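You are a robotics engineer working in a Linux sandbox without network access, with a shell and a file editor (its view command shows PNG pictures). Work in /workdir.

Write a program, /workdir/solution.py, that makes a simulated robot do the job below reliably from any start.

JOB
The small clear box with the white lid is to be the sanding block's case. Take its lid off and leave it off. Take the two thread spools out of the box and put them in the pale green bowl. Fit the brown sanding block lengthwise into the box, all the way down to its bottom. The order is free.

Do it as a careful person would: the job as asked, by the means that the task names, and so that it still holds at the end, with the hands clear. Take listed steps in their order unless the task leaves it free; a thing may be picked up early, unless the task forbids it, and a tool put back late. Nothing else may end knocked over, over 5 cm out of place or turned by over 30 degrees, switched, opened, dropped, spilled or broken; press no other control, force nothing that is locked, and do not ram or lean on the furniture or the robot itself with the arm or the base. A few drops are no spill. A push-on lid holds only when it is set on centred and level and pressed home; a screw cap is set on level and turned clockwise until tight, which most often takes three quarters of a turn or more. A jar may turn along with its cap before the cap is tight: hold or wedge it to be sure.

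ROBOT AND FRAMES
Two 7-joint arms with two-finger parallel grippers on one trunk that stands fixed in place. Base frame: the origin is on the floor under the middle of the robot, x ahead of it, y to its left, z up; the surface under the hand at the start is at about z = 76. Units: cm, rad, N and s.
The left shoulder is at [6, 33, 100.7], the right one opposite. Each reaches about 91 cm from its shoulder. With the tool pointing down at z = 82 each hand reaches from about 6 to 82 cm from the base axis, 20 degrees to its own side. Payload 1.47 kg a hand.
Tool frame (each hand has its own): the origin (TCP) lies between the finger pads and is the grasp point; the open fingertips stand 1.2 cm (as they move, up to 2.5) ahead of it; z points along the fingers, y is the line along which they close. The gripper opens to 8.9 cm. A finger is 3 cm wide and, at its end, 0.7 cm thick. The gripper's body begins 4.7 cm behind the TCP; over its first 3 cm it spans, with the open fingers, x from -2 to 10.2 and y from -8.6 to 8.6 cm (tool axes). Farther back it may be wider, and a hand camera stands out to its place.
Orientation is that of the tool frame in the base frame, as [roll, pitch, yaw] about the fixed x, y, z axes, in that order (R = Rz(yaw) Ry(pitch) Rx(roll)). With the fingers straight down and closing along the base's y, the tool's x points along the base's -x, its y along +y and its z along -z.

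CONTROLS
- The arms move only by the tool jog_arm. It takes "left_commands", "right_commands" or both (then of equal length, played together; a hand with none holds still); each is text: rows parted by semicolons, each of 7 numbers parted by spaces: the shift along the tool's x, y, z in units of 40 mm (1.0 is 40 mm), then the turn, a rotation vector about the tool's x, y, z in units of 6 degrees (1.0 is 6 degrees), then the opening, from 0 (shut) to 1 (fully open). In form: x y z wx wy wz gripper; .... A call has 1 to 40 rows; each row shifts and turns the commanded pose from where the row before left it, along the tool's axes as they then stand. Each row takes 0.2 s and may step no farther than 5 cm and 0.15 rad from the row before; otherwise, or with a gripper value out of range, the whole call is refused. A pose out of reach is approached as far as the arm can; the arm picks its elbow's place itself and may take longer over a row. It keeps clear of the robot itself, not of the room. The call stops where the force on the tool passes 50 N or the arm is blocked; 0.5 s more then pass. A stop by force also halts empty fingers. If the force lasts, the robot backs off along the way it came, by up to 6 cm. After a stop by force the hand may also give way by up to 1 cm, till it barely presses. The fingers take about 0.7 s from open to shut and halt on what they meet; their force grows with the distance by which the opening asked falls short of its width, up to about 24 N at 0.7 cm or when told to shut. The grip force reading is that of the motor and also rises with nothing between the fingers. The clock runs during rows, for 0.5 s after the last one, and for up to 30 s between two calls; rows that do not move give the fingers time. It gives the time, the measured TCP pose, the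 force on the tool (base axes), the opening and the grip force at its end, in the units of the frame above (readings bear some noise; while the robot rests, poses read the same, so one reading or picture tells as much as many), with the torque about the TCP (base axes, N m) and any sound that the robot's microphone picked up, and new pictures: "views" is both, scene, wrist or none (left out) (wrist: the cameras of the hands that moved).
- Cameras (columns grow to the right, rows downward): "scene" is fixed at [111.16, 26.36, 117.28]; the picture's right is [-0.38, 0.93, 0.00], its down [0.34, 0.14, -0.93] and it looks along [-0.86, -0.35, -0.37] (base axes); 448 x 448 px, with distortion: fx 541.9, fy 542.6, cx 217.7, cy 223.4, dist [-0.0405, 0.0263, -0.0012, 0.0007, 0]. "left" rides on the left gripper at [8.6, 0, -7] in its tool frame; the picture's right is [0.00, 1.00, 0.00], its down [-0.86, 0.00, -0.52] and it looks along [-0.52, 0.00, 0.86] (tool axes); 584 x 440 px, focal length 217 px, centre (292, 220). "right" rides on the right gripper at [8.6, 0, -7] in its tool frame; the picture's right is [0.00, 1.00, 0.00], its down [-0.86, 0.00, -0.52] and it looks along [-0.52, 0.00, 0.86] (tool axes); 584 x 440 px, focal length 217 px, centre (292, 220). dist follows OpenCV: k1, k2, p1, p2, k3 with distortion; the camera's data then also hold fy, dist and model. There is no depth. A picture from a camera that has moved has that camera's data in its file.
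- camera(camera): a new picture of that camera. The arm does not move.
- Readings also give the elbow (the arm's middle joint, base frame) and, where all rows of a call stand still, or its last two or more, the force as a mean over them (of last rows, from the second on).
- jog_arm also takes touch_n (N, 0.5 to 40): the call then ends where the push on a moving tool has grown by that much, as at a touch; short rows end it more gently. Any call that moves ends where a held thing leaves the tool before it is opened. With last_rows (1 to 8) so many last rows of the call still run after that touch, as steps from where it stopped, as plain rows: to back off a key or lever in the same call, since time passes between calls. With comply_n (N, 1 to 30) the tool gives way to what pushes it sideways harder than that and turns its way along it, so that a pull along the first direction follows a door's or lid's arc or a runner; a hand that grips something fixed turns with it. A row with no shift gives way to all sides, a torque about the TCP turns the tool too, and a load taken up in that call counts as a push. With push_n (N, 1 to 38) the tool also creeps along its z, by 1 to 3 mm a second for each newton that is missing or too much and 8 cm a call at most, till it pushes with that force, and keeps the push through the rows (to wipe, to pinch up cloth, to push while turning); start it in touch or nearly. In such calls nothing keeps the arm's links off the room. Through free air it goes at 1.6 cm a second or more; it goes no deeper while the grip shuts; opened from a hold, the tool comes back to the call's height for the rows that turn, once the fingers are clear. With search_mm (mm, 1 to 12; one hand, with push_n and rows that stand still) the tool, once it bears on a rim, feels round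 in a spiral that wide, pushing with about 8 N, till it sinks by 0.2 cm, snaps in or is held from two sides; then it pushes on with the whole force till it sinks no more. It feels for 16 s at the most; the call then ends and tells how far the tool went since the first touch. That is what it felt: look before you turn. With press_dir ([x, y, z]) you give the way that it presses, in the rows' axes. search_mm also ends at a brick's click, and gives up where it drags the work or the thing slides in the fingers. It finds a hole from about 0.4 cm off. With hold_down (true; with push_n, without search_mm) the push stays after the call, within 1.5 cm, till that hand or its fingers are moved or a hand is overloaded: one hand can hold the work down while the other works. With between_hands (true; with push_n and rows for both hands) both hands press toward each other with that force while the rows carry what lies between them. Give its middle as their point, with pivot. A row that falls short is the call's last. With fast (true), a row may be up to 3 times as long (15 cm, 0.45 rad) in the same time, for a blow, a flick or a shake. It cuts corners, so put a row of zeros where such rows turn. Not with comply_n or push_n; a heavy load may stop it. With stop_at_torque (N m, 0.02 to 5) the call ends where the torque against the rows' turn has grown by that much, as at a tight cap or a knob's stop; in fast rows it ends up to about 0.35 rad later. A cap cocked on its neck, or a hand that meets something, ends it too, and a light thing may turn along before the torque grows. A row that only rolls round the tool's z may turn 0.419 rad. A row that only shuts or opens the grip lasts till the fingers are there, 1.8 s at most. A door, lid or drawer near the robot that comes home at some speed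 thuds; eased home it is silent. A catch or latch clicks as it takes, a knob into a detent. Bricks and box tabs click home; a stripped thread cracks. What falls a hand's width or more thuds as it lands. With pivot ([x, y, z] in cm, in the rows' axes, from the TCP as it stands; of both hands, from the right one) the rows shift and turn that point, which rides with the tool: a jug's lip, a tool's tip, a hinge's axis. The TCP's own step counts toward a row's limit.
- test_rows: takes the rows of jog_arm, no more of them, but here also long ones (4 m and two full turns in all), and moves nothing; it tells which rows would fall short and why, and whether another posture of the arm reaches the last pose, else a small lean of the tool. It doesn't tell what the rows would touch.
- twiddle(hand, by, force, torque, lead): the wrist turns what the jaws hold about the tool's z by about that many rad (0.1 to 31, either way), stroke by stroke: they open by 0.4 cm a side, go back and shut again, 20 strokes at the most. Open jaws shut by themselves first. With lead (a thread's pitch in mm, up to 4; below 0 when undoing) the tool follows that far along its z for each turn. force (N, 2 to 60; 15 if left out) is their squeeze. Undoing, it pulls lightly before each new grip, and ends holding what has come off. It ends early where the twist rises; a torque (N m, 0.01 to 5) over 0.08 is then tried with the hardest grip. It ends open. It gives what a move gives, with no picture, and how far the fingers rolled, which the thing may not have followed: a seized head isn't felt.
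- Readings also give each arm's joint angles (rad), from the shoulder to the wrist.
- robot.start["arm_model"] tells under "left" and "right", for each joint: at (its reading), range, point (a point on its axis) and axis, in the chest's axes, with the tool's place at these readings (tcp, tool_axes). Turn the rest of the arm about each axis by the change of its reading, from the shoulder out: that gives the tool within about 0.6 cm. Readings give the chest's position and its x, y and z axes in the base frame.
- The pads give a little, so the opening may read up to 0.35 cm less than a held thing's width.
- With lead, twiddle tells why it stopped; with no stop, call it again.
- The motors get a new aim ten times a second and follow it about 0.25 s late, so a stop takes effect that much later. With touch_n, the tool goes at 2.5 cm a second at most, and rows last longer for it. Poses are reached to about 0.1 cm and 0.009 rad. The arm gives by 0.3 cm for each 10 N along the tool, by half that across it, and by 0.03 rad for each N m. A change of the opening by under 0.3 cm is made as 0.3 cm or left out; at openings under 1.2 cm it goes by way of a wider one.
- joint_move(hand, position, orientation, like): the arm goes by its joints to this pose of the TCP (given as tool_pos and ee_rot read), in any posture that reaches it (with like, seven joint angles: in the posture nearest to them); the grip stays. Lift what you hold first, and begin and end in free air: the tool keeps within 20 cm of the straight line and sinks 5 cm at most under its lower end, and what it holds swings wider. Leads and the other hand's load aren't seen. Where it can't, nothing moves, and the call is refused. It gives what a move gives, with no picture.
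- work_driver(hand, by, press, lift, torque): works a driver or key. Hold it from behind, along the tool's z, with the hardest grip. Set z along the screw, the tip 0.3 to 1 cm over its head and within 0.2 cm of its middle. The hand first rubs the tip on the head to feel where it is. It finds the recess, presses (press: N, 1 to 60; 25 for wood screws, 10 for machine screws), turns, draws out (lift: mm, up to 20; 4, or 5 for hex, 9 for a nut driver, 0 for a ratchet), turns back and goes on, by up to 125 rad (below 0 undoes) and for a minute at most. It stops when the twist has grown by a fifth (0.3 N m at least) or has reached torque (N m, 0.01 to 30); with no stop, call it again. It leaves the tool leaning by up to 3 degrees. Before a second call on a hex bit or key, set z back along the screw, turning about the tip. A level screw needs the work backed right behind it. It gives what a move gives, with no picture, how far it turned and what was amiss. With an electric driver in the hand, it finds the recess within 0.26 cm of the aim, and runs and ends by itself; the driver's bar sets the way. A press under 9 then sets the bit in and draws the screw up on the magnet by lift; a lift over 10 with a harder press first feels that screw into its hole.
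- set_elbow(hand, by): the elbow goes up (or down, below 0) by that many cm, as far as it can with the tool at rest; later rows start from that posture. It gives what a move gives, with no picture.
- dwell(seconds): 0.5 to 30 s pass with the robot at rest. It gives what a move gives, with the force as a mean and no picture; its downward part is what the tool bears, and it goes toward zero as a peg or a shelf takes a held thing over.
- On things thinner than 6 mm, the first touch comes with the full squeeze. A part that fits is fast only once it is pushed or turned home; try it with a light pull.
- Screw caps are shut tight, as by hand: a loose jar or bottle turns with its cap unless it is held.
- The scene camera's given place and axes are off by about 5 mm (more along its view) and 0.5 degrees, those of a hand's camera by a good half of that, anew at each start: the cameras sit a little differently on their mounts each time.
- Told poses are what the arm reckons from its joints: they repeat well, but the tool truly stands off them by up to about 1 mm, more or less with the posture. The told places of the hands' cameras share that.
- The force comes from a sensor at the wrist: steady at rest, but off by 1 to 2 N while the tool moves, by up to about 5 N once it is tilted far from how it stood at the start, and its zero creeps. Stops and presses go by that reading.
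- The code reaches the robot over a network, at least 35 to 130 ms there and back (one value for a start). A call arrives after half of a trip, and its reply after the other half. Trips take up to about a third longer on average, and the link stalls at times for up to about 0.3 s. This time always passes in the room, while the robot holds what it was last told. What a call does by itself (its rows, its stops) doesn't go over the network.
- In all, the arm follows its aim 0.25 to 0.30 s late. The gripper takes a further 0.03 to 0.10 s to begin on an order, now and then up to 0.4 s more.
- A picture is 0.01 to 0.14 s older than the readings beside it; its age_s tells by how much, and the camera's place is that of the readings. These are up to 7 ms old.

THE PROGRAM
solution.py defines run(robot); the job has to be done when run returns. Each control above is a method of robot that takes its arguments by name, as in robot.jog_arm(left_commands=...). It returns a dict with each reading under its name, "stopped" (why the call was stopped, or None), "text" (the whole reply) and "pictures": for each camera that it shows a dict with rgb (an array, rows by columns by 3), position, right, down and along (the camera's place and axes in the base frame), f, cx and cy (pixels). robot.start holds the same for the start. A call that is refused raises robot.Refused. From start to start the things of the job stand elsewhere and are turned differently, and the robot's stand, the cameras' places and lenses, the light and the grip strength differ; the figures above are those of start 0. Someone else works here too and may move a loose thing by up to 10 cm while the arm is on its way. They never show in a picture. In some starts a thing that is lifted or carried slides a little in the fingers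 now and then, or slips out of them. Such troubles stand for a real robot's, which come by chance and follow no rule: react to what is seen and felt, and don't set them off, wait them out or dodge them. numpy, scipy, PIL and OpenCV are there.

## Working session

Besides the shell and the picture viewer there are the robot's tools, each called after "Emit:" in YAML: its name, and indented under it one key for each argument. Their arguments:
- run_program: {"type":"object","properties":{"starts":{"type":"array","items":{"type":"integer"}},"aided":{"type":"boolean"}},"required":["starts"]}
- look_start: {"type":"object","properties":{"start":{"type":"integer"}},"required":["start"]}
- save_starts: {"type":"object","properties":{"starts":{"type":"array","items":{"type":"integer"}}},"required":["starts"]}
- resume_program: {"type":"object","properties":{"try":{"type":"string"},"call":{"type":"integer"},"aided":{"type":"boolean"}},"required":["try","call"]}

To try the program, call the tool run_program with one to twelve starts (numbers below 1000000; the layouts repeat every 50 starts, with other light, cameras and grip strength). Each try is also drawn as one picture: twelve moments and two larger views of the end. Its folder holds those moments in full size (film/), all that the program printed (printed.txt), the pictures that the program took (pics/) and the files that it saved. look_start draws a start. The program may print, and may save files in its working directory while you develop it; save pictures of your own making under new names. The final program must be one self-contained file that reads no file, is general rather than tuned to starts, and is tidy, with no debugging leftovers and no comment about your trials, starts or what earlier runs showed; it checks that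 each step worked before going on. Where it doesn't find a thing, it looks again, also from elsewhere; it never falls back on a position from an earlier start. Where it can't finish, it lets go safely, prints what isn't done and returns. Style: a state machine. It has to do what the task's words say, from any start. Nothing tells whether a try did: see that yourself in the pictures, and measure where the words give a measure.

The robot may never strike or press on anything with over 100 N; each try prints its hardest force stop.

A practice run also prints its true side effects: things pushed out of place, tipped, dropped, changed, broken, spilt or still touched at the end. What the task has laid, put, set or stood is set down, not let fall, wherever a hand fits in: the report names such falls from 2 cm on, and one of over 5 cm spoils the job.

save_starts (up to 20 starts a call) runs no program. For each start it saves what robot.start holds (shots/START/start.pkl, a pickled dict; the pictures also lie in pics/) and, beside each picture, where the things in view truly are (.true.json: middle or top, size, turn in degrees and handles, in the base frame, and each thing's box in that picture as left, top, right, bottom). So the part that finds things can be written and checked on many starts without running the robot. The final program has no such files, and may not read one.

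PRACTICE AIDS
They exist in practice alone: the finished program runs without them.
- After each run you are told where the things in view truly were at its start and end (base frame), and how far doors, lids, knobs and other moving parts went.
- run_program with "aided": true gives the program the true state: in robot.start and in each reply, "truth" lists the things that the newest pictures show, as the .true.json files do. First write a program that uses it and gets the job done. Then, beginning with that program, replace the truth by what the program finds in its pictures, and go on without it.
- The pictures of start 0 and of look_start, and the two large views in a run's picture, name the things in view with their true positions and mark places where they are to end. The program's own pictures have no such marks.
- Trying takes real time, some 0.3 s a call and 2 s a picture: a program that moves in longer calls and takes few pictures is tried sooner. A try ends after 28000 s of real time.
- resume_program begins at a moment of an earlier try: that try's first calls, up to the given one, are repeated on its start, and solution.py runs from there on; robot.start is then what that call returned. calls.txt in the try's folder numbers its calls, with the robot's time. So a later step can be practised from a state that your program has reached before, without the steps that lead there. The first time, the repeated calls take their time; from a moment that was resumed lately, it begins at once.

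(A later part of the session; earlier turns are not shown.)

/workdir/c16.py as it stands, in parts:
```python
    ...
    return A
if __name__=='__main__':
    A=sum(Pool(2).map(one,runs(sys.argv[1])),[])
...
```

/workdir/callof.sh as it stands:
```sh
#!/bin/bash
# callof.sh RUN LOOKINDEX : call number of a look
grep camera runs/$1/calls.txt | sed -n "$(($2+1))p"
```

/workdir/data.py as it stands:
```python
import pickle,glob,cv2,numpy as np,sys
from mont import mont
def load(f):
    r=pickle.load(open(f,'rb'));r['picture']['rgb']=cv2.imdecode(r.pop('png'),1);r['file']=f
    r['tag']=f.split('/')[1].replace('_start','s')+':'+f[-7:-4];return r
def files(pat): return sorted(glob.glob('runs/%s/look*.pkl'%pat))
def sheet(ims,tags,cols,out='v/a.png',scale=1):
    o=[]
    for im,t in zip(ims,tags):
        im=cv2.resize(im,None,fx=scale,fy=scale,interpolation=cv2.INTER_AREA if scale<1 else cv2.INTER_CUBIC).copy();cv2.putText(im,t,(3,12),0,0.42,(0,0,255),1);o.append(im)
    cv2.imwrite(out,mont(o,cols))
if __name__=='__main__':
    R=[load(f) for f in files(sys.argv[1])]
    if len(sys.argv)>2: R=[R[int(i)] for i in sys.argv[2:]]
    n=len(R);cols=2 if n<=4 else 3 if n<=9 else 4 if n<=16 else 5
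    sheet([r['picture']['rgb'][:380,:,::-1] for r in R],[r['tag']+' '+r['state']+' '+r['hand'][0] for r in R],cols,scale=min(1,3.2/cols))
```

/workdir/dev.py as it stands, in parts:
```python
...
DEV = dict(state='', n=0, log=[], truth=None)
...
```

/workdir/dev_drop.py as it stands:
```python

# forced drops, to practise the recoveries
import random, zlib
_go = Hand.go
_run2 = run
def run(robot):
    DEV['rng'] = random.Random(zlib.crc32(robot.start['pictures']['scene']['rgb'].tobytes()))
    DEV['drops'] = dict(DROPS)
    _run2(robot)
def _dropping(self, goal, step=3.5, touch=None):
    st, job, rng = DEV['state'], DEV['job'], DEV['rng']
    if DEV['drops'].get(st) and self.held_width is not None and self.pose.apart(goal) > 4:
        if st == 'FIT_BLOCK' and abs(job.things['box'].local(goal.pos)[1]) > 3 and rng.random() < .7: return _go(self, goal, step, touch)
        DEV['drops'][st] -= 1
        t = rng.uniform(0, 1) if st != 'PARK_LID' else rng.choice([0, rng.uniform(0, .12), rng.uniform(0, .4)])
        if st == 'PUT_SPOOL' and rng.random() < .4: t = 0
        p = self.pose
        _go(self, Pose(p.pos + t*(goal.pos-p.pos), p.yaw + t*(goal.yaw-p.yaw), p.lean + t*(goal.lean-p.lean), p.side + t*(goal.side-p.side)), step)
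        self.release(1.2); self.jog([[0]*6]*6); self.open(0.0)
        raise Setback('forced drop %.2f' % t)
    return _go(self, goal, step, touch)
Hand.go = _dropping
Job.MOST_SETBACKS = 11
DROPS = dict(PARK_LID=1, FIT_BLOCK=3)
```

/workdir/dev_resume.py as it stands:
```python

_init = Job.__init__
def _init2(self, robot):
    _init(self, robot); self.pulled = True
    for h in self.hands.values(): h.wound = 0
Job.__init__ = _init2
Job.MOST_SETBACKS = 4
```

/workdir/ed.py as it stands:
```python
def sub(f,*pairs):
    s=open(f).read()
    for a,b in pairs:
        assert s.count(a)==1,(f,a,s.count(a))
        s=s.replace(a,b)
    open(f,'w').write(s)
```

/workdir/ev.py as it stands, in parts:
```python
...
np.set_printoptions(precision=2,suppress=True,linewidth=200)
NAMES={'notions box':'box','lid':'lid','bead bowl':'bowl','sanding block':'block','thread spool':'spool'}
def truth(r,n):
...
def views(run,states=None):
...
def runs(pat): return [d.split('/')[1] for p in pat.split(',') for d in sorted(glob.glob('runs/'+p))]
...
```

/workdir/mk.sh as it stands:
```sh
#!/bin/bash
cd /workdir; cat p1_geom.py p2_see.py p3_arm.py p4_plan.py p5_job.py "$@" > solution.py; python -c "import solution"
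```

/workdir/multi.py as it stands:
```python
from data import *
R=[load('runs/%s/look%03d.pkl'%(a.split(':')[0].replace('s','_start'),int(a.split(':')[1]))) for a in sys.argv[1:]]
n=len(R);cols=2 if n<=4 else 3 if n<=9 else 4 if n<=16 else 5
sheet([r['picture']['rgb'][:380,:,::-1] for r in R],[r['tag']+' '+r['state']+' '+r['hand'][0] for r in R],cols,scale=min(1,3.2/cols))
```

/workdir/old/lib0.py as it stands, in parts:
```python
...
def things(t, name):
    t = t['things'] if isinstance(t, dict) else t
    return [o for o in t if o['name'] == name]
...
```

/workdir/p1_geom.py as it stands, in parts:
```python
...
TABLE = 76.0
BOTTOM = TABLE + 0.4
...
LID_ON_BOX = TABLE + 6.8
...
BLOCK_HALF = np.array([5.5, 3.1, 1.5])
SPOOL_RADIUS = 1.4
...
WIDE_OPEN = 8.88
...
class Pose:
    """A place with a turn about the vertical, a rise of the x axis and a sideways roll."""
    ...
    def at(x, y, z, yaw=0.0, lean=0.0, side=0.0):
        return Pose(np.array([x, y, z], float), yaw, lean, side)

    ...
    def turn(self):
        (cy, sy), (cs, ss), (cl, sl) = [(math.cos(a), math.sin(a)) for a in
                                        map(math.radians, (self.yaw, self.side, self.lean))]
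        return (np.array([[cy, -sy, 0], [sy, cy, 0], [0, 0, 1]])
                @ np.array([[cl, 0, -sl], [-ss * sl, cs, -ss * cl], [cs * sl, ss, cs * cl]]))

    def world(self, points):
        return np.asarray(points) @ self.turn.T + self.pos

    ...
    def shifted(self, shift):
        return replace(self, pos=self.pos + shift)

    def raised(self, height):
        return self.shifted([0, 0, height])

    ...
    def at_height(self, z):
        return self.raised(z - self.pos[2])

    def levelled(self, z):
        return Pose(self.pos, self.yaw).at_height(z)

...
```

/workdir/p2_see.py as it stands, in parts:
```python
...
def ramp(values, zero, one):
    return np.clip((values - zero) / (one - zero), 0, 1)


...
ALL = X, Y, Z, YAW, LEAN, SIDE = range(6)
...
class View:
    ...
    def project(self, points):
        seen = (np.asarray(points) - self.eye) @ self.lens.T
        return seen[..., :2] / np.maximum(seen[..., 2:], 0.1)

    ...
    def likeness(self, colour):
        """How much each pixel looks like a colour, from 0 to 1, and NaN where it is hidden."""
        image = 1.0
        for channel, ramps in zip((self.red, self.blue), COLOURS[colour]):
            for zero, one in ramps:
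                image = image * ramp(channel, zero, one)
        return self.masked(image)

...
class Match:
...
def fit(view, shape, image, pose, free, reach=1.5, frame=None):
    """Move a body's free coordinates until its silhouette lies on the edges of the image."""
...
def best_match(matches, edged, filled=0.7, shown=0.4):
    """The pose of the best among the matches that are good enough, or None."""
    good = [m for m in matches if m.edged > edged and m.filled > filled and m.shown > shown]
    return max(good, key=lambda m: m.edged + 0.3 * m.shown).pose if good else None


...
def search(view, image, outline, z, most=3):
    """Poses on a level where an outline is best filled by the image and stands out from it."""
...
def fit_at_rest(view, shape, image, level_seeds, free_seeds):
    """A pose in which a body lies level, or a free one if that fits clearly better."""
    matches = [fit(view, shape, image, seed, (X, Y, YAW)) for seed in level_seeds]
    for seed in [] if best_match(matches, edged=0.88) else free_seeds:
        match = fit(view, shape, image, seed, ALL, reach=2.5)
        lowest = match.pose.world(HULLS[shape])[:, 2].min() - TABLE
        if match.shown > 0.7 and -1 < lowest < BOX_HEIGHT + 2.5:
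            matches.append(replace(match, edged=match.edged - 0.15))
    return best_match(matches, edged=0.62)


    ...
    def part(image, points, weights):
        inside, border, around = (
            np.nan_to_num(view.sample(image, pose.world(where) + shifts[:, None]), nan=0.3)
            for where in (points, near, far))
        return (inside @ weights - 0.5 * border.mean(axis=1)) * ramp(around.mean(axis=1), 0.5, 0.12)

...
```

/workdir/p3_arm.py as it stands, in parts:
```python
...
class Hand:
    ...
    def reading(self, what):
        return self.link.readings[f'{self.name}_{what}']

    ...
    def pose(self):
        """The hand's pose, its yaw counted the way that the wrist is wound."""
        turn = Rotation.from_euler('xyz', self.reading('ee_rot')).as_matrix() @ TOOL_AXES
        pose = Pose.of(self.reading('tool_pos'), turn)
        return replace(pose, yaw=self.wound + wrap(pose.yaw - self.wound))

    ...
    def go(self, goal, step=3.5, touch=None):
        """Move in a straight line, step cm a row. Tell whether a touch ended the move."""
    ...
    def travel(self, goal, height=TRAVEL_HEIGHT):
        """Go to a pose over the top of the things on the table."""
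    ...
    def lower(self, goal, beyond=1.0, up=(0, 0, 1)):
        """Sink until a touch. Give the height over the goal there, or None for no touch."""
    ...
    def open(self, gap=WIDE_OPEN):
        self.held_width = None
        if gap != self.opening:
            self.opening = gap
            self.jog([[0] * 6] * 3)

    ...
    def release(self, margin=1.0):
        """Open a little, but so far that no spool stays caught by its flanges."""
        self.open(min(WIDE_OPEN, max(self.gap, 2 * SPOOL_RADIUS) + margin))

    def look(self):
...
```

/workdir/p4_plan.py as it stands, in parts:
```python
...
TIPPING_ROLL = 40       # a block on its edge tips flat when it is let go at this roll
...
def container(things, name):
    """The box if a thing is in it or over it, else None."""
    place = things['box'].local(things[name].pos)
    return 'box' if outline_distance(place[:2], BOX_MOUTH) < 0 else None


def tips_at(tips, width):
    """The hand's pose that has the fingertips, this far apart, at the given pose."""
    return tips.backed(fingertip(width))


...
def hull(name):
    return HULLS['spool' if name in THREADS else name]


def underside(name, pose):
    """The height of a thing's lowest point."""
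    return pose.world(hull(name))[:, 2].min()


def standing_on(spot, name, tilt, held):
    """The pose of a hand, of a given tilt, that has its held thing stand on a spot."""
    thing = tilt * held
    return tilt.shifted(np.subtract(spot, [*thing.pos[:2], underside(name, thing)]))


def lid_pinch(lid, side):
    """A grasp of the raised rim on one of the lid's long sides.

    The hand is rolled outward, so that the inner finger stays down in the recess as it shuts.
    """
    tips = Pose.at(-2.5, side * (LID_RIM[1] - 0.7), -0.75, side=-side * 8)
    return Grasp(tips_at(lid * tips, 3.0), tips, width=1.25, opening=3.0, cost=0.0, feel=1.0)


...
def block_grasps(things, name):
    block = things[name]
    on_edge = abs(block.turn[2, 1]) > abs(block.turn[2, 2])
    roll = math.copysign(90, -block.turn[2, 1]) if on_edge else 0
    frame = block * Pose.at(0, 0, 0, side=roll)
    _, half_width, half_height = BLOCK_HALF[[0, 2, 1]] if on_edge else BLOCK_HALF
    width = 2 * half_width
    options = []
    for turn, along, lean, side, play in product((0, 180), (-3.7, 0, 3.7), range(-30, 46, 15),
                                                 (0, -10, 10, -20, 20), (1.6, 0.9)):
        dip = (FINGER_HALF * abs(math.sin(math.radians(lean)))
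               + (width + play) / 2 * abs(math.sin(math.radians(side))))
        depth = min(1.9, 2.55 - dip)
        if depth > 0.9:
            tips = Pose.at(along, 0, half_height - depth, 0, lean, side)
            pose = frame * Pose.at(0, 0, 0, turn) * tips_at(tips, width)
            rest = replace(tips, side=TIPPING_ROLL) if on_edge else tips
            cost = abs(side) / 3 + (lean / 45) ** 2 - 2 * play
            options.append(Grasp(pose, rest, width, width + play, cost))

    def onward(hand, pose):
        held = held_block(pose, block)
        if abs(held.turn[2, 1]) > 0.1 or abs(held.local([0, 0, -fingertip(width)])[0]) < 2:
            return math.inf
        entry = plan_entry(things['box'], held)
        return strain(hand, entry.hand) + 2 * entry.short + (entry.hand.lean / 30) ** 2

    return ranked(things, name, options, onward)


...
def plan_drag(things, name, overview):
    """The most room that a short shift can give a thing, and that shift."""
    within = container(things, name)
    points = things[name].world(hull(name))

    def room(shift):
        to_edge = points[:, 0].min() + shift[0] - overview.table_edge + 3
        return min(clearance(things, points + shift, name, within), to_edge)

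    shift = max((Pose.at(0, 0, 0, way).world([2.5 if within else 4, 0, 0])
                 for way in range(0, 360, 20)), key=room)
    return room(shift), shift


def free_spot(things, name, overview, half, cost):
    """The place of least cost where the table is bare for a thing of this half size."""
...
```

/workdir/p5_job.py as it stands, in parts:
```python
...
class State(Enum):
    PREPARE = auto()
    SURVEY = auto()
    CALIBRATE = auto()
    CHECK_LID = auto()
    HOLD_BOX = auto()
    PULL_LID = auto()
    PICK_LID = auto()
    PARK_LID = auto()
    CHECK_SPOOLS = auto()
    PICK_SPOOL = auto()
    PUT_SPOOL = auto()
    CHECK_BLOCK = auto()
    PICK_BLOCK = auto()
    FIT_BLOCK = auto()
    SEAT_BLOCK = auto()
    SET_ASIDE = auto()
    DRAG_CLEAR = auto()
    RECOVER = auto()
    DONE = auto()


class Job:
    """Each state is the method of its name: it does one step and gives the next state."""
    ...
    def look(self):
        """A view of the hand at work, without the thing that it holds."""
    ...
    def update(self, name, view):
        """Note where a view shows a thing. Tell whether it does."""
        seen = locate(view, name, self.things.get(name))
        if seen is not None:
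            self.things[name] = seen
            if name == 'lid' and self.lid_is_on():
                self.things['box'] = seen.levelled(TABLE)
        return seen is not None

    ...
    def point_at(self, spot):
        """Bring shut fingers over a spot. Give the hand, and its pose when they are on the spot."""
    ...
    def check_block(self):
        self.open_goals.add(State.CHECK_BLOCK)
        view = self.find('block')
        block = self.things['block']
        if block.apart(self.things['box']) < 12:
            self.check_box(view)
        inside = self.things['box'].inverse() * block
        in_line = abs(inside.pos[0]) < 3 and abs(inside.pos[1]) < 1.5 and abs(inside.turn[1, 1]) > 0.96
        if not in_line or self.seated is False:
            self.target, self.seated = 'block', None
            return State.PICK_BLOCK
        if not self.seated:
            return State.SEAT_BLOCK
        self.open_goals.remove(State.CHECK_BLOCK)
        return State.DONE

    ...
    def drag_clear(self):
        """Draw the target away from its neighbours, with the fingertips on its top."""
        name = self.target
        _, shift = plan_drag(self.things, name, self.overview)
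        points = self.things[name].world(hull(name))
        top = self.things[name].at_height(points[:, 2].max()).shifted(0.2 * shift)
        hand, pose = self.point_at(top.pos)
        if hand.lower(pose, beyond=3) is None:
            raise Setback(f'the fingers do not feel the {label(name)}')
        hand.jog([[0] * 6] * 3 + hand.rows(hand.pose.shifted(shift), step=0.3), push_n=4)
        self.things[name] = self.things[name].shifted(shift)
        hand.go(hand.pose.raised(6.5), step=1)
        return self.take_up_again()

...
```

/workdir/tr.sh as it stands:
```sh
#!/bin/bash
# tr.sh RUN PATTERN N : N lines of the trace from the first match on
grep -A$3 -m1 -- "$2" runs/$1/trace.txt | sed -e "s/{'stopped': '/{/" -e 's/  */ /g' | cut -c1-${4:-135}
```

```bash
cd /workdir && ./tr.sh 029_start50 'PICK_LID' 24 120
```

```text
PICK_LID 173s n4
 178.3 l [ 40.09 49.96 103.94] -0 0 0 F [0.0, 0.1, 0.0] gap 8.88 
 181.2 r [ 54.96 -12.98 91.92] -9 -0 35 F [-0.5, 1.0, 0.1] gap 3.05 
 182.2 r [ 54.81 -12.95 89.35] -9 -0 35 F [-1.0, 0.8, 0.5] gap 3.05 
 see n4 PICK_LID lid: 57.7 -13.2 80.9 y-7 l1 s46 | ([57.6, -12.5, 80.2], -8.0, 48)
 183.2 r [ 54.96 -14.08 89.23] -8 1 38 F [-0.7, 1.4, 0.4] gap 3.05 
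 185.4 r [ 55.23 -11.66 86.31] -8 1 39 F [-0.9, 1.4, 0.6] gap 3.05 4 
 188.3 r [ 55.45 -10.91 85.23] -8 1 39 F [-0.8, 1.2, 0.0] gap 3.05 3 {stopped in row 12 (right hand): the force on the t
 see n5 PICK_LID lid: 57.7 -12.8 80.8 y-10 l1 s48 | ([57.6, -12.0, 80.2], -10.0, 48)
 189.8 r [ 55.41 -10.96 85.31] -8 1 39 F [-0.3, 1.5, 2.0] gap 1.23 
 191.4 r [ 55.39 -10.89 92.39] -7 1 39 F [-0.9, 1.3, -0.2] gap 1.23 
 192.4 r [ 55.41 -10.92 93.96] -7 1 39 F [-0.6, 1.4, 0.0] gap 1.23 
PARK_LID 192s n6
 194.5 r [ 55.54 -21.49 93.93] -0 -0 -8 F [0.2, 0.3, -0.6] gap 1.23 
 200.1 r [ 55.48 -21.4 81.52] -0 0 -8 F [0.1, 0.1, -0.1] gap 1.23 4 
 202.3 r [ 55.6 -21.43 80.66] -0 0 -8 F [0.0, 0.5, 0.3] gap 1.23 3 {stopped in row 9 (right hand): the force on the tool
 203.7 r [ 55.6 -21.44 80.65] -0 0 -8 F [-0.2, 0.2, -0.2] gap 3.0 
 205.5 r [ 55.61 -21.42 89. ] -0 0 -8 F [0.0, 0.3, 0.0] gap 3.0 
 208.3 r [ 39.99 -49.95 104.02] 0 -0 -0 F [-0.2, 0.7, -0.1] gap 3.0 
CHECK_LID 208s n6
 213.1 l [47.25 -6.17 95.89] -0 22 0 F [-0.5, 0.2, 0.2] gap 8.88 
 see n6 CHECK_LID lid: 58.0 -26.4 78.7 y0 l-0 s0 | ([57.9, -26.2, 77.8], 0.0, 0)
 see n6 CHECK_LID box: 58.6 -6.0 76.0 y-9 l-0 s0 | ([58.7, -5.9, 79.0], -10.0, 0)
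 see n6 CHECK_LID yellow: 55.7 -5.4 78.5 y0 l0 s0 | ([55.8, -5.4, 78.5], -100.0, 0)
 see n6 CHECK_LID green: 61.6 -6.5 78.5 y0 l0 s0 | ([61.7, -6.5, 78.5], -100.0, 0)
```

```bash
cd /workdir && sed -i 's/-0.75, side=-side \* 8/-0.6, side=-side * 8/' p4_plan.py && python multi.py 025s57:94 025s57:96 025s57:97 025s57:101 025s55:70 025s55:68 && grep -n '' runs/025_start57/trace.txt | sed -n '/see n9[4-9] .* block\|see n10[0-9] .*block/p' | cut -c1-130; ./tr.sh 025_start57 'SEAT_BLOCK' 24 120; grep 'see n70' runs/025_start55/trace.txt
```

```text
491:  see n94 PICK_BLOCK block: 60.7 -9.2 81.5 y-26 l-39 s31 | ([60.5, -9.3, 81.9], 176.0, 48)
495:  see n95 PICK_BLOCK block: 60.6 -9.2 81.5 y-26 l-38 s31 | ([60.5, -9.3, 81.9], 176.0, 48)
499:  see n96 PICK_BLOCK block: 60.3 -9.1 82.0 y-26 l-40 s30 | ([60.5, -9.3, 81.9], 176.0, 48)
503:  see n97 PICK_BLOCK block: 60.3 -9.1 82.0 y-26 l-38 s30 | ([60.5, -9.3, 81.9], 176.0, 48)
512:  see n98 SURVEY block: 61.6 -9.8 78.9 y0 l-7 s52 | ([61.2, -9.3, 79.8], -172.0, 52)
525:  see n101 CHECK_BLOCK block: 61.1 -9.3 77.5 y9 l-0 s0 | ([61.2, -9.3, 79.8], -172.0, 52)
SEAT_BLOCK 656s n102
 659.2 l [50.69 -9.78 95.99] 0 22 -0 F [-1.0, 0.8, -0.3] gap 0.0 
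 661.0 l [63.76 -9.72 88.73] 9 15 -0 F [-0.9, 1.1, -0.6] gap 0.0 
 664.3 l [63.67 -9.84 84.33] 9 15 -0 F [-0.1, 0.5, -1.0] gap 0.0 4 {stopped in row 13 (left hand): the force on the tool
 671.3 l [63.78 -9.76 80.83] 9 15 0 F [-0.5, 0.4, 0.3] gap 0.0 8 
 672.1 r [ 39.98 -49.98 104.01] -0 -0 0 F [0.5, -0.3, -1.2] gap 3.79 
 678.1 l [63.77 -9.75 81.16] 9 15 1 F [-0.7, 1.1, 4.3] gap 1.32 
 679.9 l [63.7 -9.69 88.55] 9 15 0 F [-0.7, 0.7, -2.0] gap 1.56 
 684.3 l [ 40.08 49.99 103.98] -0 0 -0 F [0.7, -1.0, -1.0] gap 1.84 
  see n70 CHECK_BLOCK block: 57.7 -4.0 79.7 y-4 l-0 s-58 | ([57.8, -4.0, 79.8], -4.0, 123)
  see n70 CHECK_BLOCK box: 58.0 -3.7 76.0 y-6 l-0 s0 | ([58.2, -3.6, 79.0], -7.0, 0)
```

View /workdir/v/a.png

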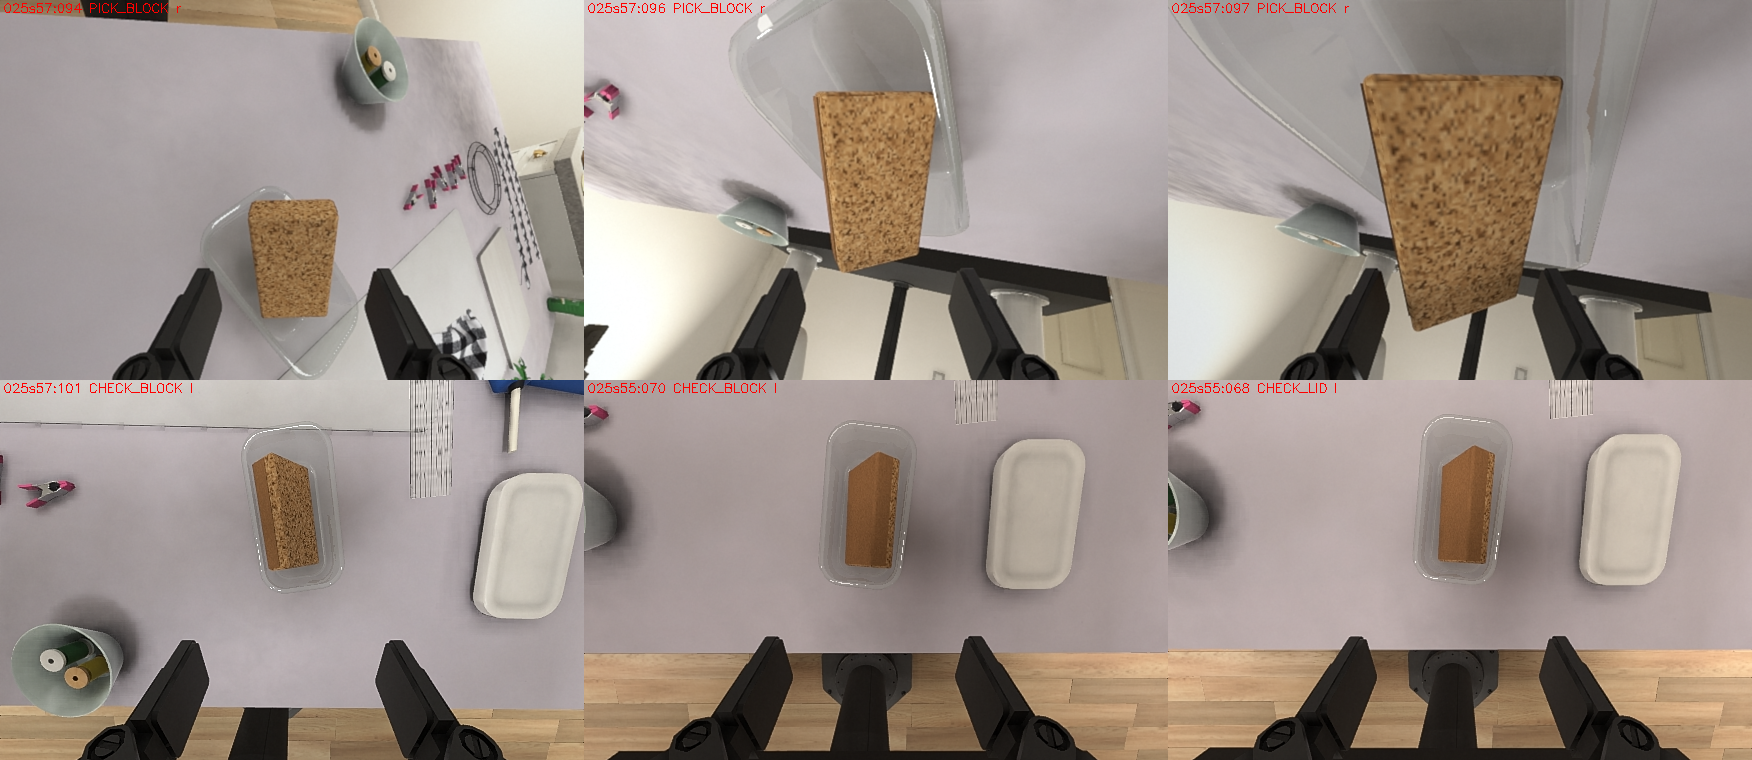

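```bash
cd /workdir && ls runs | cut -c1-3 | uniq -c | awk '{printf "%s:%s ",$2,$1}'; cat > c17.py <<'EOF'
from ev import *
from multiprocessing import Pool
def one(run):
    A=[]
    if not files(run): return A
    for r,v in views(run,('CHECK_BLOCK','PICK_BLOCK','DRAG_CLEAR','SET_ASIDE')):
        T=[o for o in r['truth'] if o['name']=='sanding block']
        b=r['things'].get('block')
        if not T or not b or not r['sight']: continue
        o=T[0]
        if abs(v.project(o['centre'])[0]-292)>170: continue
        image=v.likeness('brown')
        seeds=[b]+search(v, image, (*BLOCK_HALF[:2], 0), TABLE + 2 * BLOCK_HALF[2])
        level = [replace(seed.levelled(TABLE + half), side=side) for seed in seeds for half, side in ((BLOCK_HALF[2], 0), (BLOCK_HALF[1], 90))]
        tilted = [replace(seed, side=seed.side + side) for seed in seeds for side in (-45, 0, 45, 90)]
        ok=lambda m:m.edged*(m.filled>.7)*(m.shown>.4)
        lv=max([fit(v,'block',image,s,(X,Y,YAW)) for s in level],key=ok)
        fr=max([fit(v,'block',image,s,ALL,2.5) for s in tilted],key=ok)
        t=min(o['tilt'],180-o['tilt'])
        kind='flat' if o['centre'][2]<77.7 else 'edge' if t>87 and o['centre'][2]<79.6 else 'seated' if t<12 and o['centre'][2]<79.2 else 'odd'
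        ft=min(fr.pose.tilt,180-fr.pose.tilt)
        A.append((kind,r['tag'],r['state'],t,lv.edged,fr.edged,ft,np.linalg.norm(fr.pose.pos-o['centre']),fr.shown))
    return A
if __name__=='__main__':
    A=sum(Pool(2).map(one,runs(sys.argv[1])),[])
    pickle.dump(A,open('v/c17.pkl','wb'))
    for k in ('flat','edge','seated','odd'):
        B=[a for a in A if a[0]==k]
        if not B: continue
        P=lambda x:np.percentile(x,[0,5,25,50,75,95,100])
        print('\n',k,len(B),'level',P([a[4] for a in B]),'gain',P([a[5]-a[4] for a in B]),'\n   tilt err',P([abs(a[6]-a[3]) for a in B]).round(),'pos err',P([a[7] for a in B]))
EOF
time python c17.py '01[6-9]*,02[0-5]*'
```

```text
003:1 004:1 005:1 006:1 007:1 008:1 009:1 010:1 011:1 012:1 013:1 014:1 015:4 016:10 017:6 018:12 019:4 020:6 021:1 022:1 023:1 024:8 025:8 026:1 027:1 028:1 029:1 
 flat 246 level [0.   0.98 1.   1.   1.   1.   1.  ] gain [-0.01  0.    0.    0.    0.    0.02  0.23] 
   tilt err [ 0.  0.  1.  1.  3. 10. 45.] pos err [0.07 0.1  0.17 0.23 0.29 0.47 0.98]

 edge 23 level [0.31 0.79 0.92 1.   1.   1.   1.  ] gain [-0.06  0.    0.    0.    0.07  0.11  0.21] 
   tilt err [ 0.  0.  1.  2.  6. 48. 58.] pos err [ 0.13  0.18  0.27  0.36  0.49  3.46 18.9 ]

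 seated 76 level [0.7  0.81 0.84 1.   1.   1.   1.  ] gain [0.   0.   0.   0.   0.16 0.19 0.3 ] 
   tilt err [0. 0. 1. 1. 2. 6. 7.] pos err [0.06 0.11 0.2  0.33 0.43 0.53 0.65]

 odd 15 level [0.31 0.34 0.48 0.52 0.56 0.68 0.85] gain [0.15 0.32 0.44 0.48 0.52 0.59 0.69] 
   tilt err [0. 0. 0. 1. 2. 4. 5.] pos err [0.07 0.08 0.14 0.27 0.42 0.44 0.44]
real	1m5.159s
user	1m38.842s
sys	0m2.013s
```

```bash
cd /workdir && python - <<'EOF'
from ed import sub
sub('p2_see.py',("best_match(matches, edged=0.88)","best_match(matches, edged=0.93)"),("match.edged - 0.15","match.edged - 0.07"))
sub('p5_job.py',("self.things['box'] = seen.levelled(TABLE)","self.things.update(lid=seen.levelled(LID_ON_BOX), box=seen.levelled(TABLE))"))
sub('p3_arm.py',("""        self.open(min(WIDE_OPEN, max(self.gap, 2 * SPOOL_RADIUS) + margin))
""","""        width = max(self.gap, 2 * SPOOL_RADIUS) if self.gap > 0.6 else 0.3
        self.open(min(WIDE_OPEN, width + margin))
"""))
EOF
./callof.sh 025_start55 70; ./callof.sh 025_start57 101
cat > dev_x.py <<'EOF'

def run(robot):
    job = Job(robot); DEV['job'] = job; DEV['state'] = 'X'
    for h in job.hands.values(): h.wound = 0
    L, R = job.hands['left'], job.hands['right']
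    def show(tag):
        v = L.look()
        print(tag, L.pose.pos, L.reading('ft_force'), L.gap, [(o['name'][:5], o['centre'], o['tilt']) for o in v.truth if o['name'] in ('sanding block', 'notions box')])
    block = Pose.at(57.8, -4.0, 79.8, -4, 0, -57)
    P = block.world(hull('block')); w = (P[:, 2] - P[:, 2].max() + 1).clip(0); top = w @ P / w.sum()
    pose = tips_at(Pose(top, -5), 0)
    L.open(0); L.travel(pose.raised(4)); show('over')
    L.lower(pose, 2); show('touch')
    for f in (8, 16, 25, 35):
        L.go(pose.raised(-4), step=0.12, touch=f); show(f)
    L.go(pose.raised(6)); show('up')
EOF
./mk.sh dev.py dev_x.py
```

```text
288 547.3 s camera
419 656.2 s camera
```

Emit:
resume_program:
  try: "025_start55"
  call: 288
  aided: true

```text
start 55: the program ran to its end; ended at 572 s after 16 calls; force stops 0; side effects: none; picture: runs/030_start55/film.png
truly, at the start (base frame, cm): notions box middle [58.0, -5.0, 79.0], turned 0.0 degrees; thread spool middle [55.0, -5.0, 78.5], turned -90.0 degrees; bead bowl middle [58.7, 32.6, 78.6], turned -4.0 degrees; thread spool middle [61.0, -5.0, 78.5], turned -90.0 degrees; sanding block middle [55.3, 13.8, 77.5], turned 75.0 degrees; lid middle [58.0, -5.0, 81.9], turned 0.0 degrees; glue stick middle [77.3, -24.9, 77.4], slid to 0.0 (shut 0.0, open 6.0)
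truly, at the end (base frame, cm): notions box middle [58.3, -3.5, 79.0], turned -7.0 degrees; thread spool middle [57.2, 32.6, 78.5], turned 179.0 degrees; bead bowl middle [58.7, 32.6, 78.6], turned -4.0 degrees; thread spool middle [60.6, 32.7, 78.5], turned -96.0 degrees; sanding block middle [58.3, -3.6, 79.4], turned -7.0 degrees; lid middle [58.0, -23.8, 77.8], turned 0.0 degrees; clear ruler middle [92.3, -14.7, 76.3], turned -85.0 degrees; spring clamp middle [69.3, 30.5, 76.5], turned -75.0 degrees; fifth clamp jaw middle [70.5, 31.1, 76.5], turned to -0.0 degrees (shut 0.0, open 34.0); sponge middle [71.0, -62.5, 77.6]
truly, parts that move: glue stick slides from 0 (shut) to 60 (open) mm: 0 at the start, 0 to 0 on the way, 0 at the end; third clamp jaw turns from 0 (shut) to 34 (open) degrees: -0 at the start, -0 to -0 on the way, -0 at the end; first clamp jaw turns from 0 (shut) to 34 (open) degrees: -0 at the start, -0 to -0 on the way, -0 at the end; second clamp jaw turns from 0 (shut) to 34 (open) degrees: -0 at the start, -0 to -0 on the way, -0 at the end; fourth clamp jaw turns from 0 (shut) to 34 (open) degrees: -0 at the start, -0 to -0 on the way, -0 at the end; fifth clamp jaw turns from 0 (shut) to 34 (open) degrees: -0 at the start, -0 to -0 on the way, -0 at the end; glue gun trigger turns from 0 (shut) to 17 (open) degrees: -0 at the start, -0 to -0 on the way, -0 at the end
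over [57.77 -4.45 89.52] [0.2, 0.1, -0.4] 0.0 [('notio', [58.2, -3.6, 79.0], 0), ('sandi', [57.8, -4.0, 79.8], 123)]
touch [57.79 -4.55 85.67] [0.0, -0.2, 1.0] 0.0 [('notio', [58.2, -3.6, 79.0], 0), ('sandi', [57.9, -4.0, 79.8], 123)]
8 [57.81 -4.67 85.65] [-0.3, -0.1, 1.4] 0.0 [('notio', [58.2, -3.6, 79.0], 0), ('sandi', [57.9, -4.0, 79.8], 124)]
16 [57.81 -4.54 85.68] [0.2, -0.1, 1.3] 0.0 [('notio', [58.2, -3.6, 79.0], 0), ('sandi', [57.9, -3.9, 79.8], 123)]
25 [57.79 -4.79 85.67] [-0.8, -0.2, 1.7] 0.0 [('notio', [58.2, -3.6, 79.0], 0), ('sandi', [57.9, -3.9, 79.8], 124)]
35 [57.97 -5.16 85.46] [-0.3, -0.4, 0.6] 0.0 [('notio', [58.3, -3.5, 79.0], 0), ('sandi', [58.1, -3.8, 79.8], 126)]
up [57.78 -4.41 91.53] [-0.2, -0.1, 0.1] 0.0 [('notio', [58.3, -3.5, 79.0], 0), ('sandi', [58.3, -3.6, 79.4], 145)]
```

```bash
cd /workdir && cat > dev_x.py <<'EOF'

def run(robot):
    job = Job(robot); DEV['job'] = job; DEV['state'] = 'X'
    for h in job.hands.values(): h.wound = 0
    L, R = job.hands['left'], job.hands['right']
    def show(tag):
        v = L.look()
        print(tag, L.pose.pos, L.reading('ft_force'), L.gap, [(o['name'][:5], o['centre'], o['tilt']) for o in v.truth if o['name'] in ('sanding block', 'notions box')])
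        return {o['name']: o for o in v.truth}['sanding block']
    L.open(0)
    for f in (35, 25, 35, 35):
        o = show('look')
        block = Pose.at(*o['centre'], o['yaw'], 0, o['tilt']-180)
        P = block.world(hull('block')); w = (P[:, 2] - P[:, 2].max() + 1).clip(0); top = w @ P / w.sum()
        pose = tips_at(Pose(top, -5), 0)
        L.travel(pose.raised(3))
        L.lower(pose, 2)
        L.go(pose.raised(-4), step=0.12, touch=f); show(f)
        L.go(pose.raised(6))
    show('end')
EOF
./mk.sh dev.py dev_x.py
```

```text
(no output)
```

Emit:
resume_program:
  try: "025_start55"
  call: 288
  aided: true

```text
start 55: the program ran to its end; ended at 598 s after 31 calls; force stops 0; side effects: none; picture: runs/031_start55/film.png
truly, at the start (base frame, cm): notions box middle [58.0, -5.0, 79.0], turned 0.0 degrees; thread spool middle [55.0, -5.0, 78.5], turned -90.0 degrees; bead bowl middle [58.7, 32.6, 78.6], turned -4.0 degrees; thread spool middle [61.0, -5.0, 78.5], turned -90.0 degrees; sanding block middle [55.3, 13.8, 77.5], turned 75.0 degrees; lid middle [58.0, -5.0, 81.9], turned 0.0 degrees; glue stick middle [77.3, -24.9, 77.4], slid to 0.0 (shut 0.0, open 6.0)
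truly, at the end (base frame, cm): notions box middle [58.5, -2.4, 79.0], turned -5.0 degrees; thread spool middle [57.2, 32.6, 78.5], turned 179.0 degrees; bead bowl middle [58.7, 32.6, 78.6], turned -4.0 degrees; thread spool middle [60.6, 32.7, 78.5], turned -96.0 degrees; sanding block middle [58.5, -2.4, 79.3], turned -5.0 degrees; lid middle [58.0, -23.8, 77.8], turned 0.0 degrees; clear ruler middle [92.3, -14.7, 76.3], turned -85.0 degrees; spring clamp middle [69.3, 30.5, 76.5], turned -75.0 degrees; fifth clamp jaw middle [70.5, 31.1, 76.5], turned to -0.0 degrees (shut 0.0, open 34.0); sponge middle [71.0, -62.5, 77.6]
truly, parts that move: glue stick slides from 0 (shut) to 60 (open) mm: 0 at the start, 0 to 0 on the way, 0 at the end; fifth clamp jaw turns from 0 (shut) to 34 (open) degrees: -0 at the start, -0 to -0 on the way, -0 at the end
look [47.34 -4.56 96.03] [0.1, 0.2, 0.0] 0.0 [('notio', [58.2, -3.6, 79.0], 0), ('sandi', [57.8, -4.0, 79.8], 123)]
35 [57.85 -4.95 85.58] [-0.6, -0.5, 0.7] 0.0 [('notio', [58.2, -3.6, 79.0], 0), ('sandi', [57.9, -3.9, 79.8], 122)]
look [57.93 -4.26 91.49] [0.1, 0.5, -0.4] 0.0 [('notio', [58.2, -3.6, 79.0], 0), ('sandi', [57.9, -4.0, 79.8], 124)]
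25 [57.88 -4.83 85.65] [-1.0, -0.1, 1.5] 0.0 [('notio', [58.3, -3.6, 79.0], 0), ('sandi', [57.9, -3.9, 79.8], 124)]
look [57.88 -4.48 91.39] [-0.5, -0.7, -0.2] 0.0 [('notio', [58.3, -3.6, 79.0], 0), ('sandi', [57.9, -3.9, 79.8], 125)]
35 [57.91 -5.13 85.5 ] [-0.1, -0.5, 0.2] 0.0 [('notio', [58.3, -3.5, 79.0], 0), ('sandi', [58.3, -3.6, 79.4], 146)]
look [57.89 -4.43 91.53] [-0.4, 0.1, 0.1] 0.0 [('notio', [58.3, -3.5, 79.0], 0), ('sandi', [58.3, -3.6, 79.4], 146)]
35 [58.24 -5.38 83.74] [-0.6, -0.4, 2.9] 0.0 [('notio', [58.6, -2.4, 79.0], 0), ('sandi', [58.6, -2.4, 79.2], 150)]
end [58.03 -5.13 90.54] [0.0, 0.3, 0.1] 0.0 [('notio', [58.5, -2.4, 79.0], 0), ('sandi', [58.5, -2.4, 79.3], 150)]
```

```bash
cd /workdir && python - <<'EOF'
from ed import sub
sub('p4_plan.py',
("""def standing_on(spot""","""def summit(name, pose):
    \"\"\"The middle of a thing's highest part.\"\"\"
    points = pose.world(hull(name))
    return np.average(points, axis=0, weights=ramp(points[:, 2] - points[:, 2].max(), -1, 0))


def standing_on(spot"""),
("""                 for way in range(0, 360, 20)), key=room)
""","""                 for way in range(0, 360, 20)), key=room)
    across = things[name].turn[:, 1]
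    if name == 'block' and within and 0.4 < abs(across[2]) < 0.95:  # it leans: draw it upright
        shift = across * [1, 1, 0] * math.copysign(2 * BLOCK_HALF[1], -across[2])
"""))
sub('p5_job.py',
("""        points = self.things[name].world(hull(name))
        top = self.things[name].at_height(points[:, 2].max()).shifted(0.2 * shift)
        hand, pose = self.point_at(top.pos)
""","""        hand, pose = self.point_at(summit(name, self.things[name]) + 0.1 * shift)
"""),
("""        if not in_line or self.seated is False:
            self.target, self.seated = 'block', None
            return State.PICK_BLOCK
        if not self.seated:
            return State.SEAT_BLOCK
""","""        on_edge = (container(self.things, 'block') and abs(inside.turn[2, 1]) > 0.95
                   and underside('block', block) < BOTTOM + 0.5)
        if on_edge and not block_grasps(self.things, 'block'):
            print('The block stands on its long edge on the bottom of the box.')
        elif not in_line or self.seated is False:
            self.target, self.seated = 'block', None
            return State.PICK_BLOCK
        elif not self.seated:
            return State.SEAT_BLOCK
"""))
EOF
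./mk.sh dev.py dev_resume.py
```

```text
(no output)
```

Emit:
resume_program:
  try: "025_start55"
  call: 288
  aided: true

```text
start 55: the program ran to its end; ended at 773 s after 132 calls; force stops 0; side effects: none; picture: runs/032_start55/film.png
truly, at the start (base frame, cm): notions box middle [58.0, -5.0, 79.0], turned 0.0 degrees; thread spool middle [55.0, -5.0, 78.5], turned -90.0 degrees; bead bowl middle [58.7, 32.6, 78.6], turned -4.0 degrees; thread spool middle [61.0, -5.0, 78.5], turned -90.0 degrees; sanding block middle [55.3, 13.8, 77.5], turned 75.0 degrees; lid middle [58.0, -5.0, 81.9], turned 0.0 degrees; glue stick middle [77.3, -24.9, 77.4], slid to 0.0 (shut 0.0, open 6.0)
truly, at the end (base frame, cm): notions box middle [58.4, -4.0, 79.0], turned -4.0 degrees; thread spool middle [57.2, 32.6, 78.5], turned 179.0 degrees; bead bowl middle [58.7, 32.6, 78.6], turned -4.0 degrees; thread spool middle [60.6, 32.7, 78.5], turned -96.0 degrees; sanding block middle [58.5, -4.0, 78.6], turned -4.0 degrees; lid middle [58.0, -23.8, 77.8], turned 0.0 degrees; sponge middle [71.0, -62.5, 77.6]; spring clamp middle [69.3, 30.5, 76.5], turned -75.0 degrees
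truly, parts that move: glue stick slides from 0 (shut) to 60 (open) mm: 0 at the start, 0 to 0 on the way, 0 at the end; fifth clamp jaw turns from 0 (shut) to 34 (open) degrees: -0 at the start, -0 to -0 on the way, -0 at the end; fourth clamp jaw turns from 0 (shut) to 34 (open) degrees: -0 at the start, -0 to -0 on the way, -0 at the end; third clamp jaw turns from 0 (shut) to 34 (open) degrees: -0 at the start, -0 to -0 on the way, -0 at the end; first clamp jaw turns from 0 (shut) to 34 (open) degrees: -0 at the start, -0 to -0 on the way, -0 at the end; second clamp jaw turns from 0 (shut) to 34 (open) degrees: -0 at the start, -0 to -0 on the way, -0 at the end
n8 PICK_BLOCK: the fingers do not get round the block
aside block planned
n16 PICK_BLOCK: the left hand lost what it held
aside block planned
Done: the lid off the box; both spools in the bowl; the block down in the box
looks 32 cpu 10 press [0.51, 1.2, 0.46]
```

```bash
cd /workdir && ./tr.sh 032_start55 'DRAG_CLEAR' 16 130
```

```text
DRAG_CLEAR 587s n8
 589.1 l [47.21 -3.71 95.95] -0 22 0 F [-0.2, 0.1, 0.1] gap 0.0 
 590.7 l [57.44 -4.09 92.48] -6 -0 0 F [-0.4, 0.4, 0.2] gap 0.0 
 593.7 l [57.39 -4.16 86.6 ] -6 0 -0 F [-0.3, 0.1, -0.1] gap 0.0 4 
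 596.2 l [57.43 -4.16 85.68] -6 0 -0 F [-0.1, 0.0, 0.5] gap 0.0 3 {stopped in row 9 (left hand): the force on the tool changed by 
 599.7 l [57.66 -0.87 85.16] -6 0 -0 F [-0.2, 0.2, -0.2] gap 0.0 
 601.8 l [57.61 -0.81 91.76] -6 0 0 F [-0.2, -0.1, -0.1] gap 0.0 
 603.3 l [57.6 -0.81 91.76] -6 0 0 F [-0.2, 0.1, 0.0] gap 1.28 
 605.6 l [47.06 -0.81 95.92] -0 22 0 F [0.1, 0.0, 0.1] gap 1.28 
 see n8 DRAG_CLEAR block: 58.0 -2.5 79.1 y179 l-180 s-90 | ([57.9, -2.5, 79.5], -1.0, 90)
CHECK_BLOCK 606s n9
 607.6 l [46.9 -2.44 96.04] -0 22 -0 F [-0.5, 0.1, -0.2] gap 1.28 
 see n9 CHECK_BLOCK block: 58.0 -2.5 79.1 y-1 l-0 s-90 | ([57.9, -2.5, 79.5], -1.0, 90)
 see n9 CHECK_BLOCK box: 58.1 -3.7 76.0 y-6 l-0 s0 | ([58.2, -3.6, 79.0], -7.0, 0)
PICK_BLOCK 608s n10
 609.8 l [54.35 -3.55 89.22] -1 -0 10 F [0.0, 0.1, -0.3] gap 3.89 
 610.9 l [54.31 -3.53 86.72] -1 -0 10 F [-0.2, -0.1, -0.2] gap 3.89 
```

```bash
cd /workdir && ./tr.sh 032_start55 'see n12 ' 32 130
```

```text
 see n12 SET_ASIDE block: 53.8 10.3 79.1 y-177 l-0 s90 | ([53.9, 10.3, 79.1], 2.0, 90)
CHECK_BLOCK 634s n13
 635.4 l [42.83 10.18 96.01] -0 22 -0 F [-0.1, -0.2, -0.1] gap 4.48 
 see n13 CHECK_BLOCK block: 53.8 10.3 79.1 y-177 l0 s90 | ([53.9, 10.3, 79.1], 2.0, 90)
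PICK_BLOCK 635s n14
 638.0 l [50.06 10.07 89.24] 2 0 0 F [-0.2, -0.2, 0.0] gap 4.48 
 639.1 l [50.15 10.21 86.73] 3 -0 -0 F [-0.5, -0.3, 0.2] gap 4.48 
 see n14 PICK_BLOCK block: 53.9 10.3 79.1 y-177 l-0 s90 | ([53.9, 10.3, 79.1], 2.0, 90)
 640.2 l [50.15 10.11 86.87] 3 0 0 F [0.0, -0.3, 0.3] gap 4.48 
 642.1 l [50.15 10.11 83.94] 2 -0 0 F [0.5, -0.1, 0.2] gap 4.48 4 
 644.4 l [50.17 10.01 82.81] 3 -0 -0 F [-0.1, -0.3, -0.2] gap 4.48 3 
 see n15 PICK_BLOCK block: 53.9 10.3 79.1 y-178 l-0 s90 | ([53.9, 10.3, 79.1], 2.0, 90)
 646.3 l [50.16 10.03 82.84] 3 -0 -0 F [-0.2, -0.2, 0.1] gap 3.01 
 648.3 l [50.18 9.99 90.4 ] 3 0 -0 F [0.2, 0.0, -0.3] gap 0.0 {stopped in row 6 (left hand): the held thing left the tool; the com
RECOVER 648s n16
 649.8 l [50.18 9.99 90.39] 3 -0 -0 F [0.2, -0.2, -0.1] gap 1.28 
SURVEY 650s n16
 651.9 l [ 40.92 6.03 109.98] -0 30 -0 F [-0.1, 0.3, 0.2] gap 8.87 
 see n16 SURVEY bowl: 58.6 32.6 76.0 y0 l0 s0 | ([58.7, 32.6, 78.6], -4.0, 0)
 see n16 SURVEY block: 50.2 9.9 79.1 y7 l-180 s90 | ([50.3, 9.9, 79.1], 6.0, 90)
 see n16 SURVEY box: 58.0 -4.0 76.0 y-4 l-0 s0 | ([58.3, -4.0, 79.0], -4.0, 0)
CHECK_LID 652s n17
 655.0 l [47.12 -3.9 96.11] 0 22 -0 F [0.0, -0.3, 0.0] gap 8.87 
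 see n17 CHECK_LID lid: 58.1 -23.9 78.7 y0 l-0 s0 | ([58.0, -23.8, 77.8], 0.0, 0)
 see n17 CHECK_LID box: 58.2 -4.1 76.0 y-4 l-0 s0 | ([58.3, -4.0, 79.0], -4.0, 0)
CHECK_SPOOLS 655s n18
 658.4 l [47.64 32.64 96.19] -0 22 0 F [-0.1, 0.1, 0.1] gap 8.87 
 see n18 CHECK_SPOOLS bowl: 58.7 32.6 76.0 y0 l0 s0 | ([58.7, 32.6, 78.6], -4.0, 0)
 see n18 CHECK_SPOOLS yellow: 57.2 32.6 78.5 y0 l0 s0 | ([57.2, 32.6, 78.5], 179.0, 0)
 see n18 CHECK_SPOOLS green: 60.5 32.7 78.5 y0 l0 s0 | ([60.6, 32.7, 78.5], -96.0, 0)
CHECK_BLOCK 658s n19
 660.9 l [39.22 9.84 95.87] 0 22 0 F [0.3, -0.1, -0.1] gap 8.87 
 see n19 CHECK_BLOCK block: 50.3 9.9 79.1 y6 l-180 s90 | ([50.3, 9.9, 79.1], 6.0, 90)
```

```bash
cd /workdir && python - <<'EOF'
from ed import sub
sub('p4_plan.py',
("""            rest = replace(tips, side=TIPPING_ROLL) if on_edge else tips
            cost = abs(side) / 3 + (lean / 45) ** 2 - 2 * play
""","""            rest = replace(tips, side=side - math.copysign(TIPPING_ROLL * on_edge, side))
            cost = abs(side) / 3 + (lean / 45) ** 2 + abs(along) / 4 - 2 * play
"""))
EOF
sed -i 's/^DROPS = .*/DROPS = dict(PARK_LID=2, PUT_SPOOL=2)/' dev_drop.py; ./mk.sh dev.py dev_drop.py
```

```text
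(no output)
```

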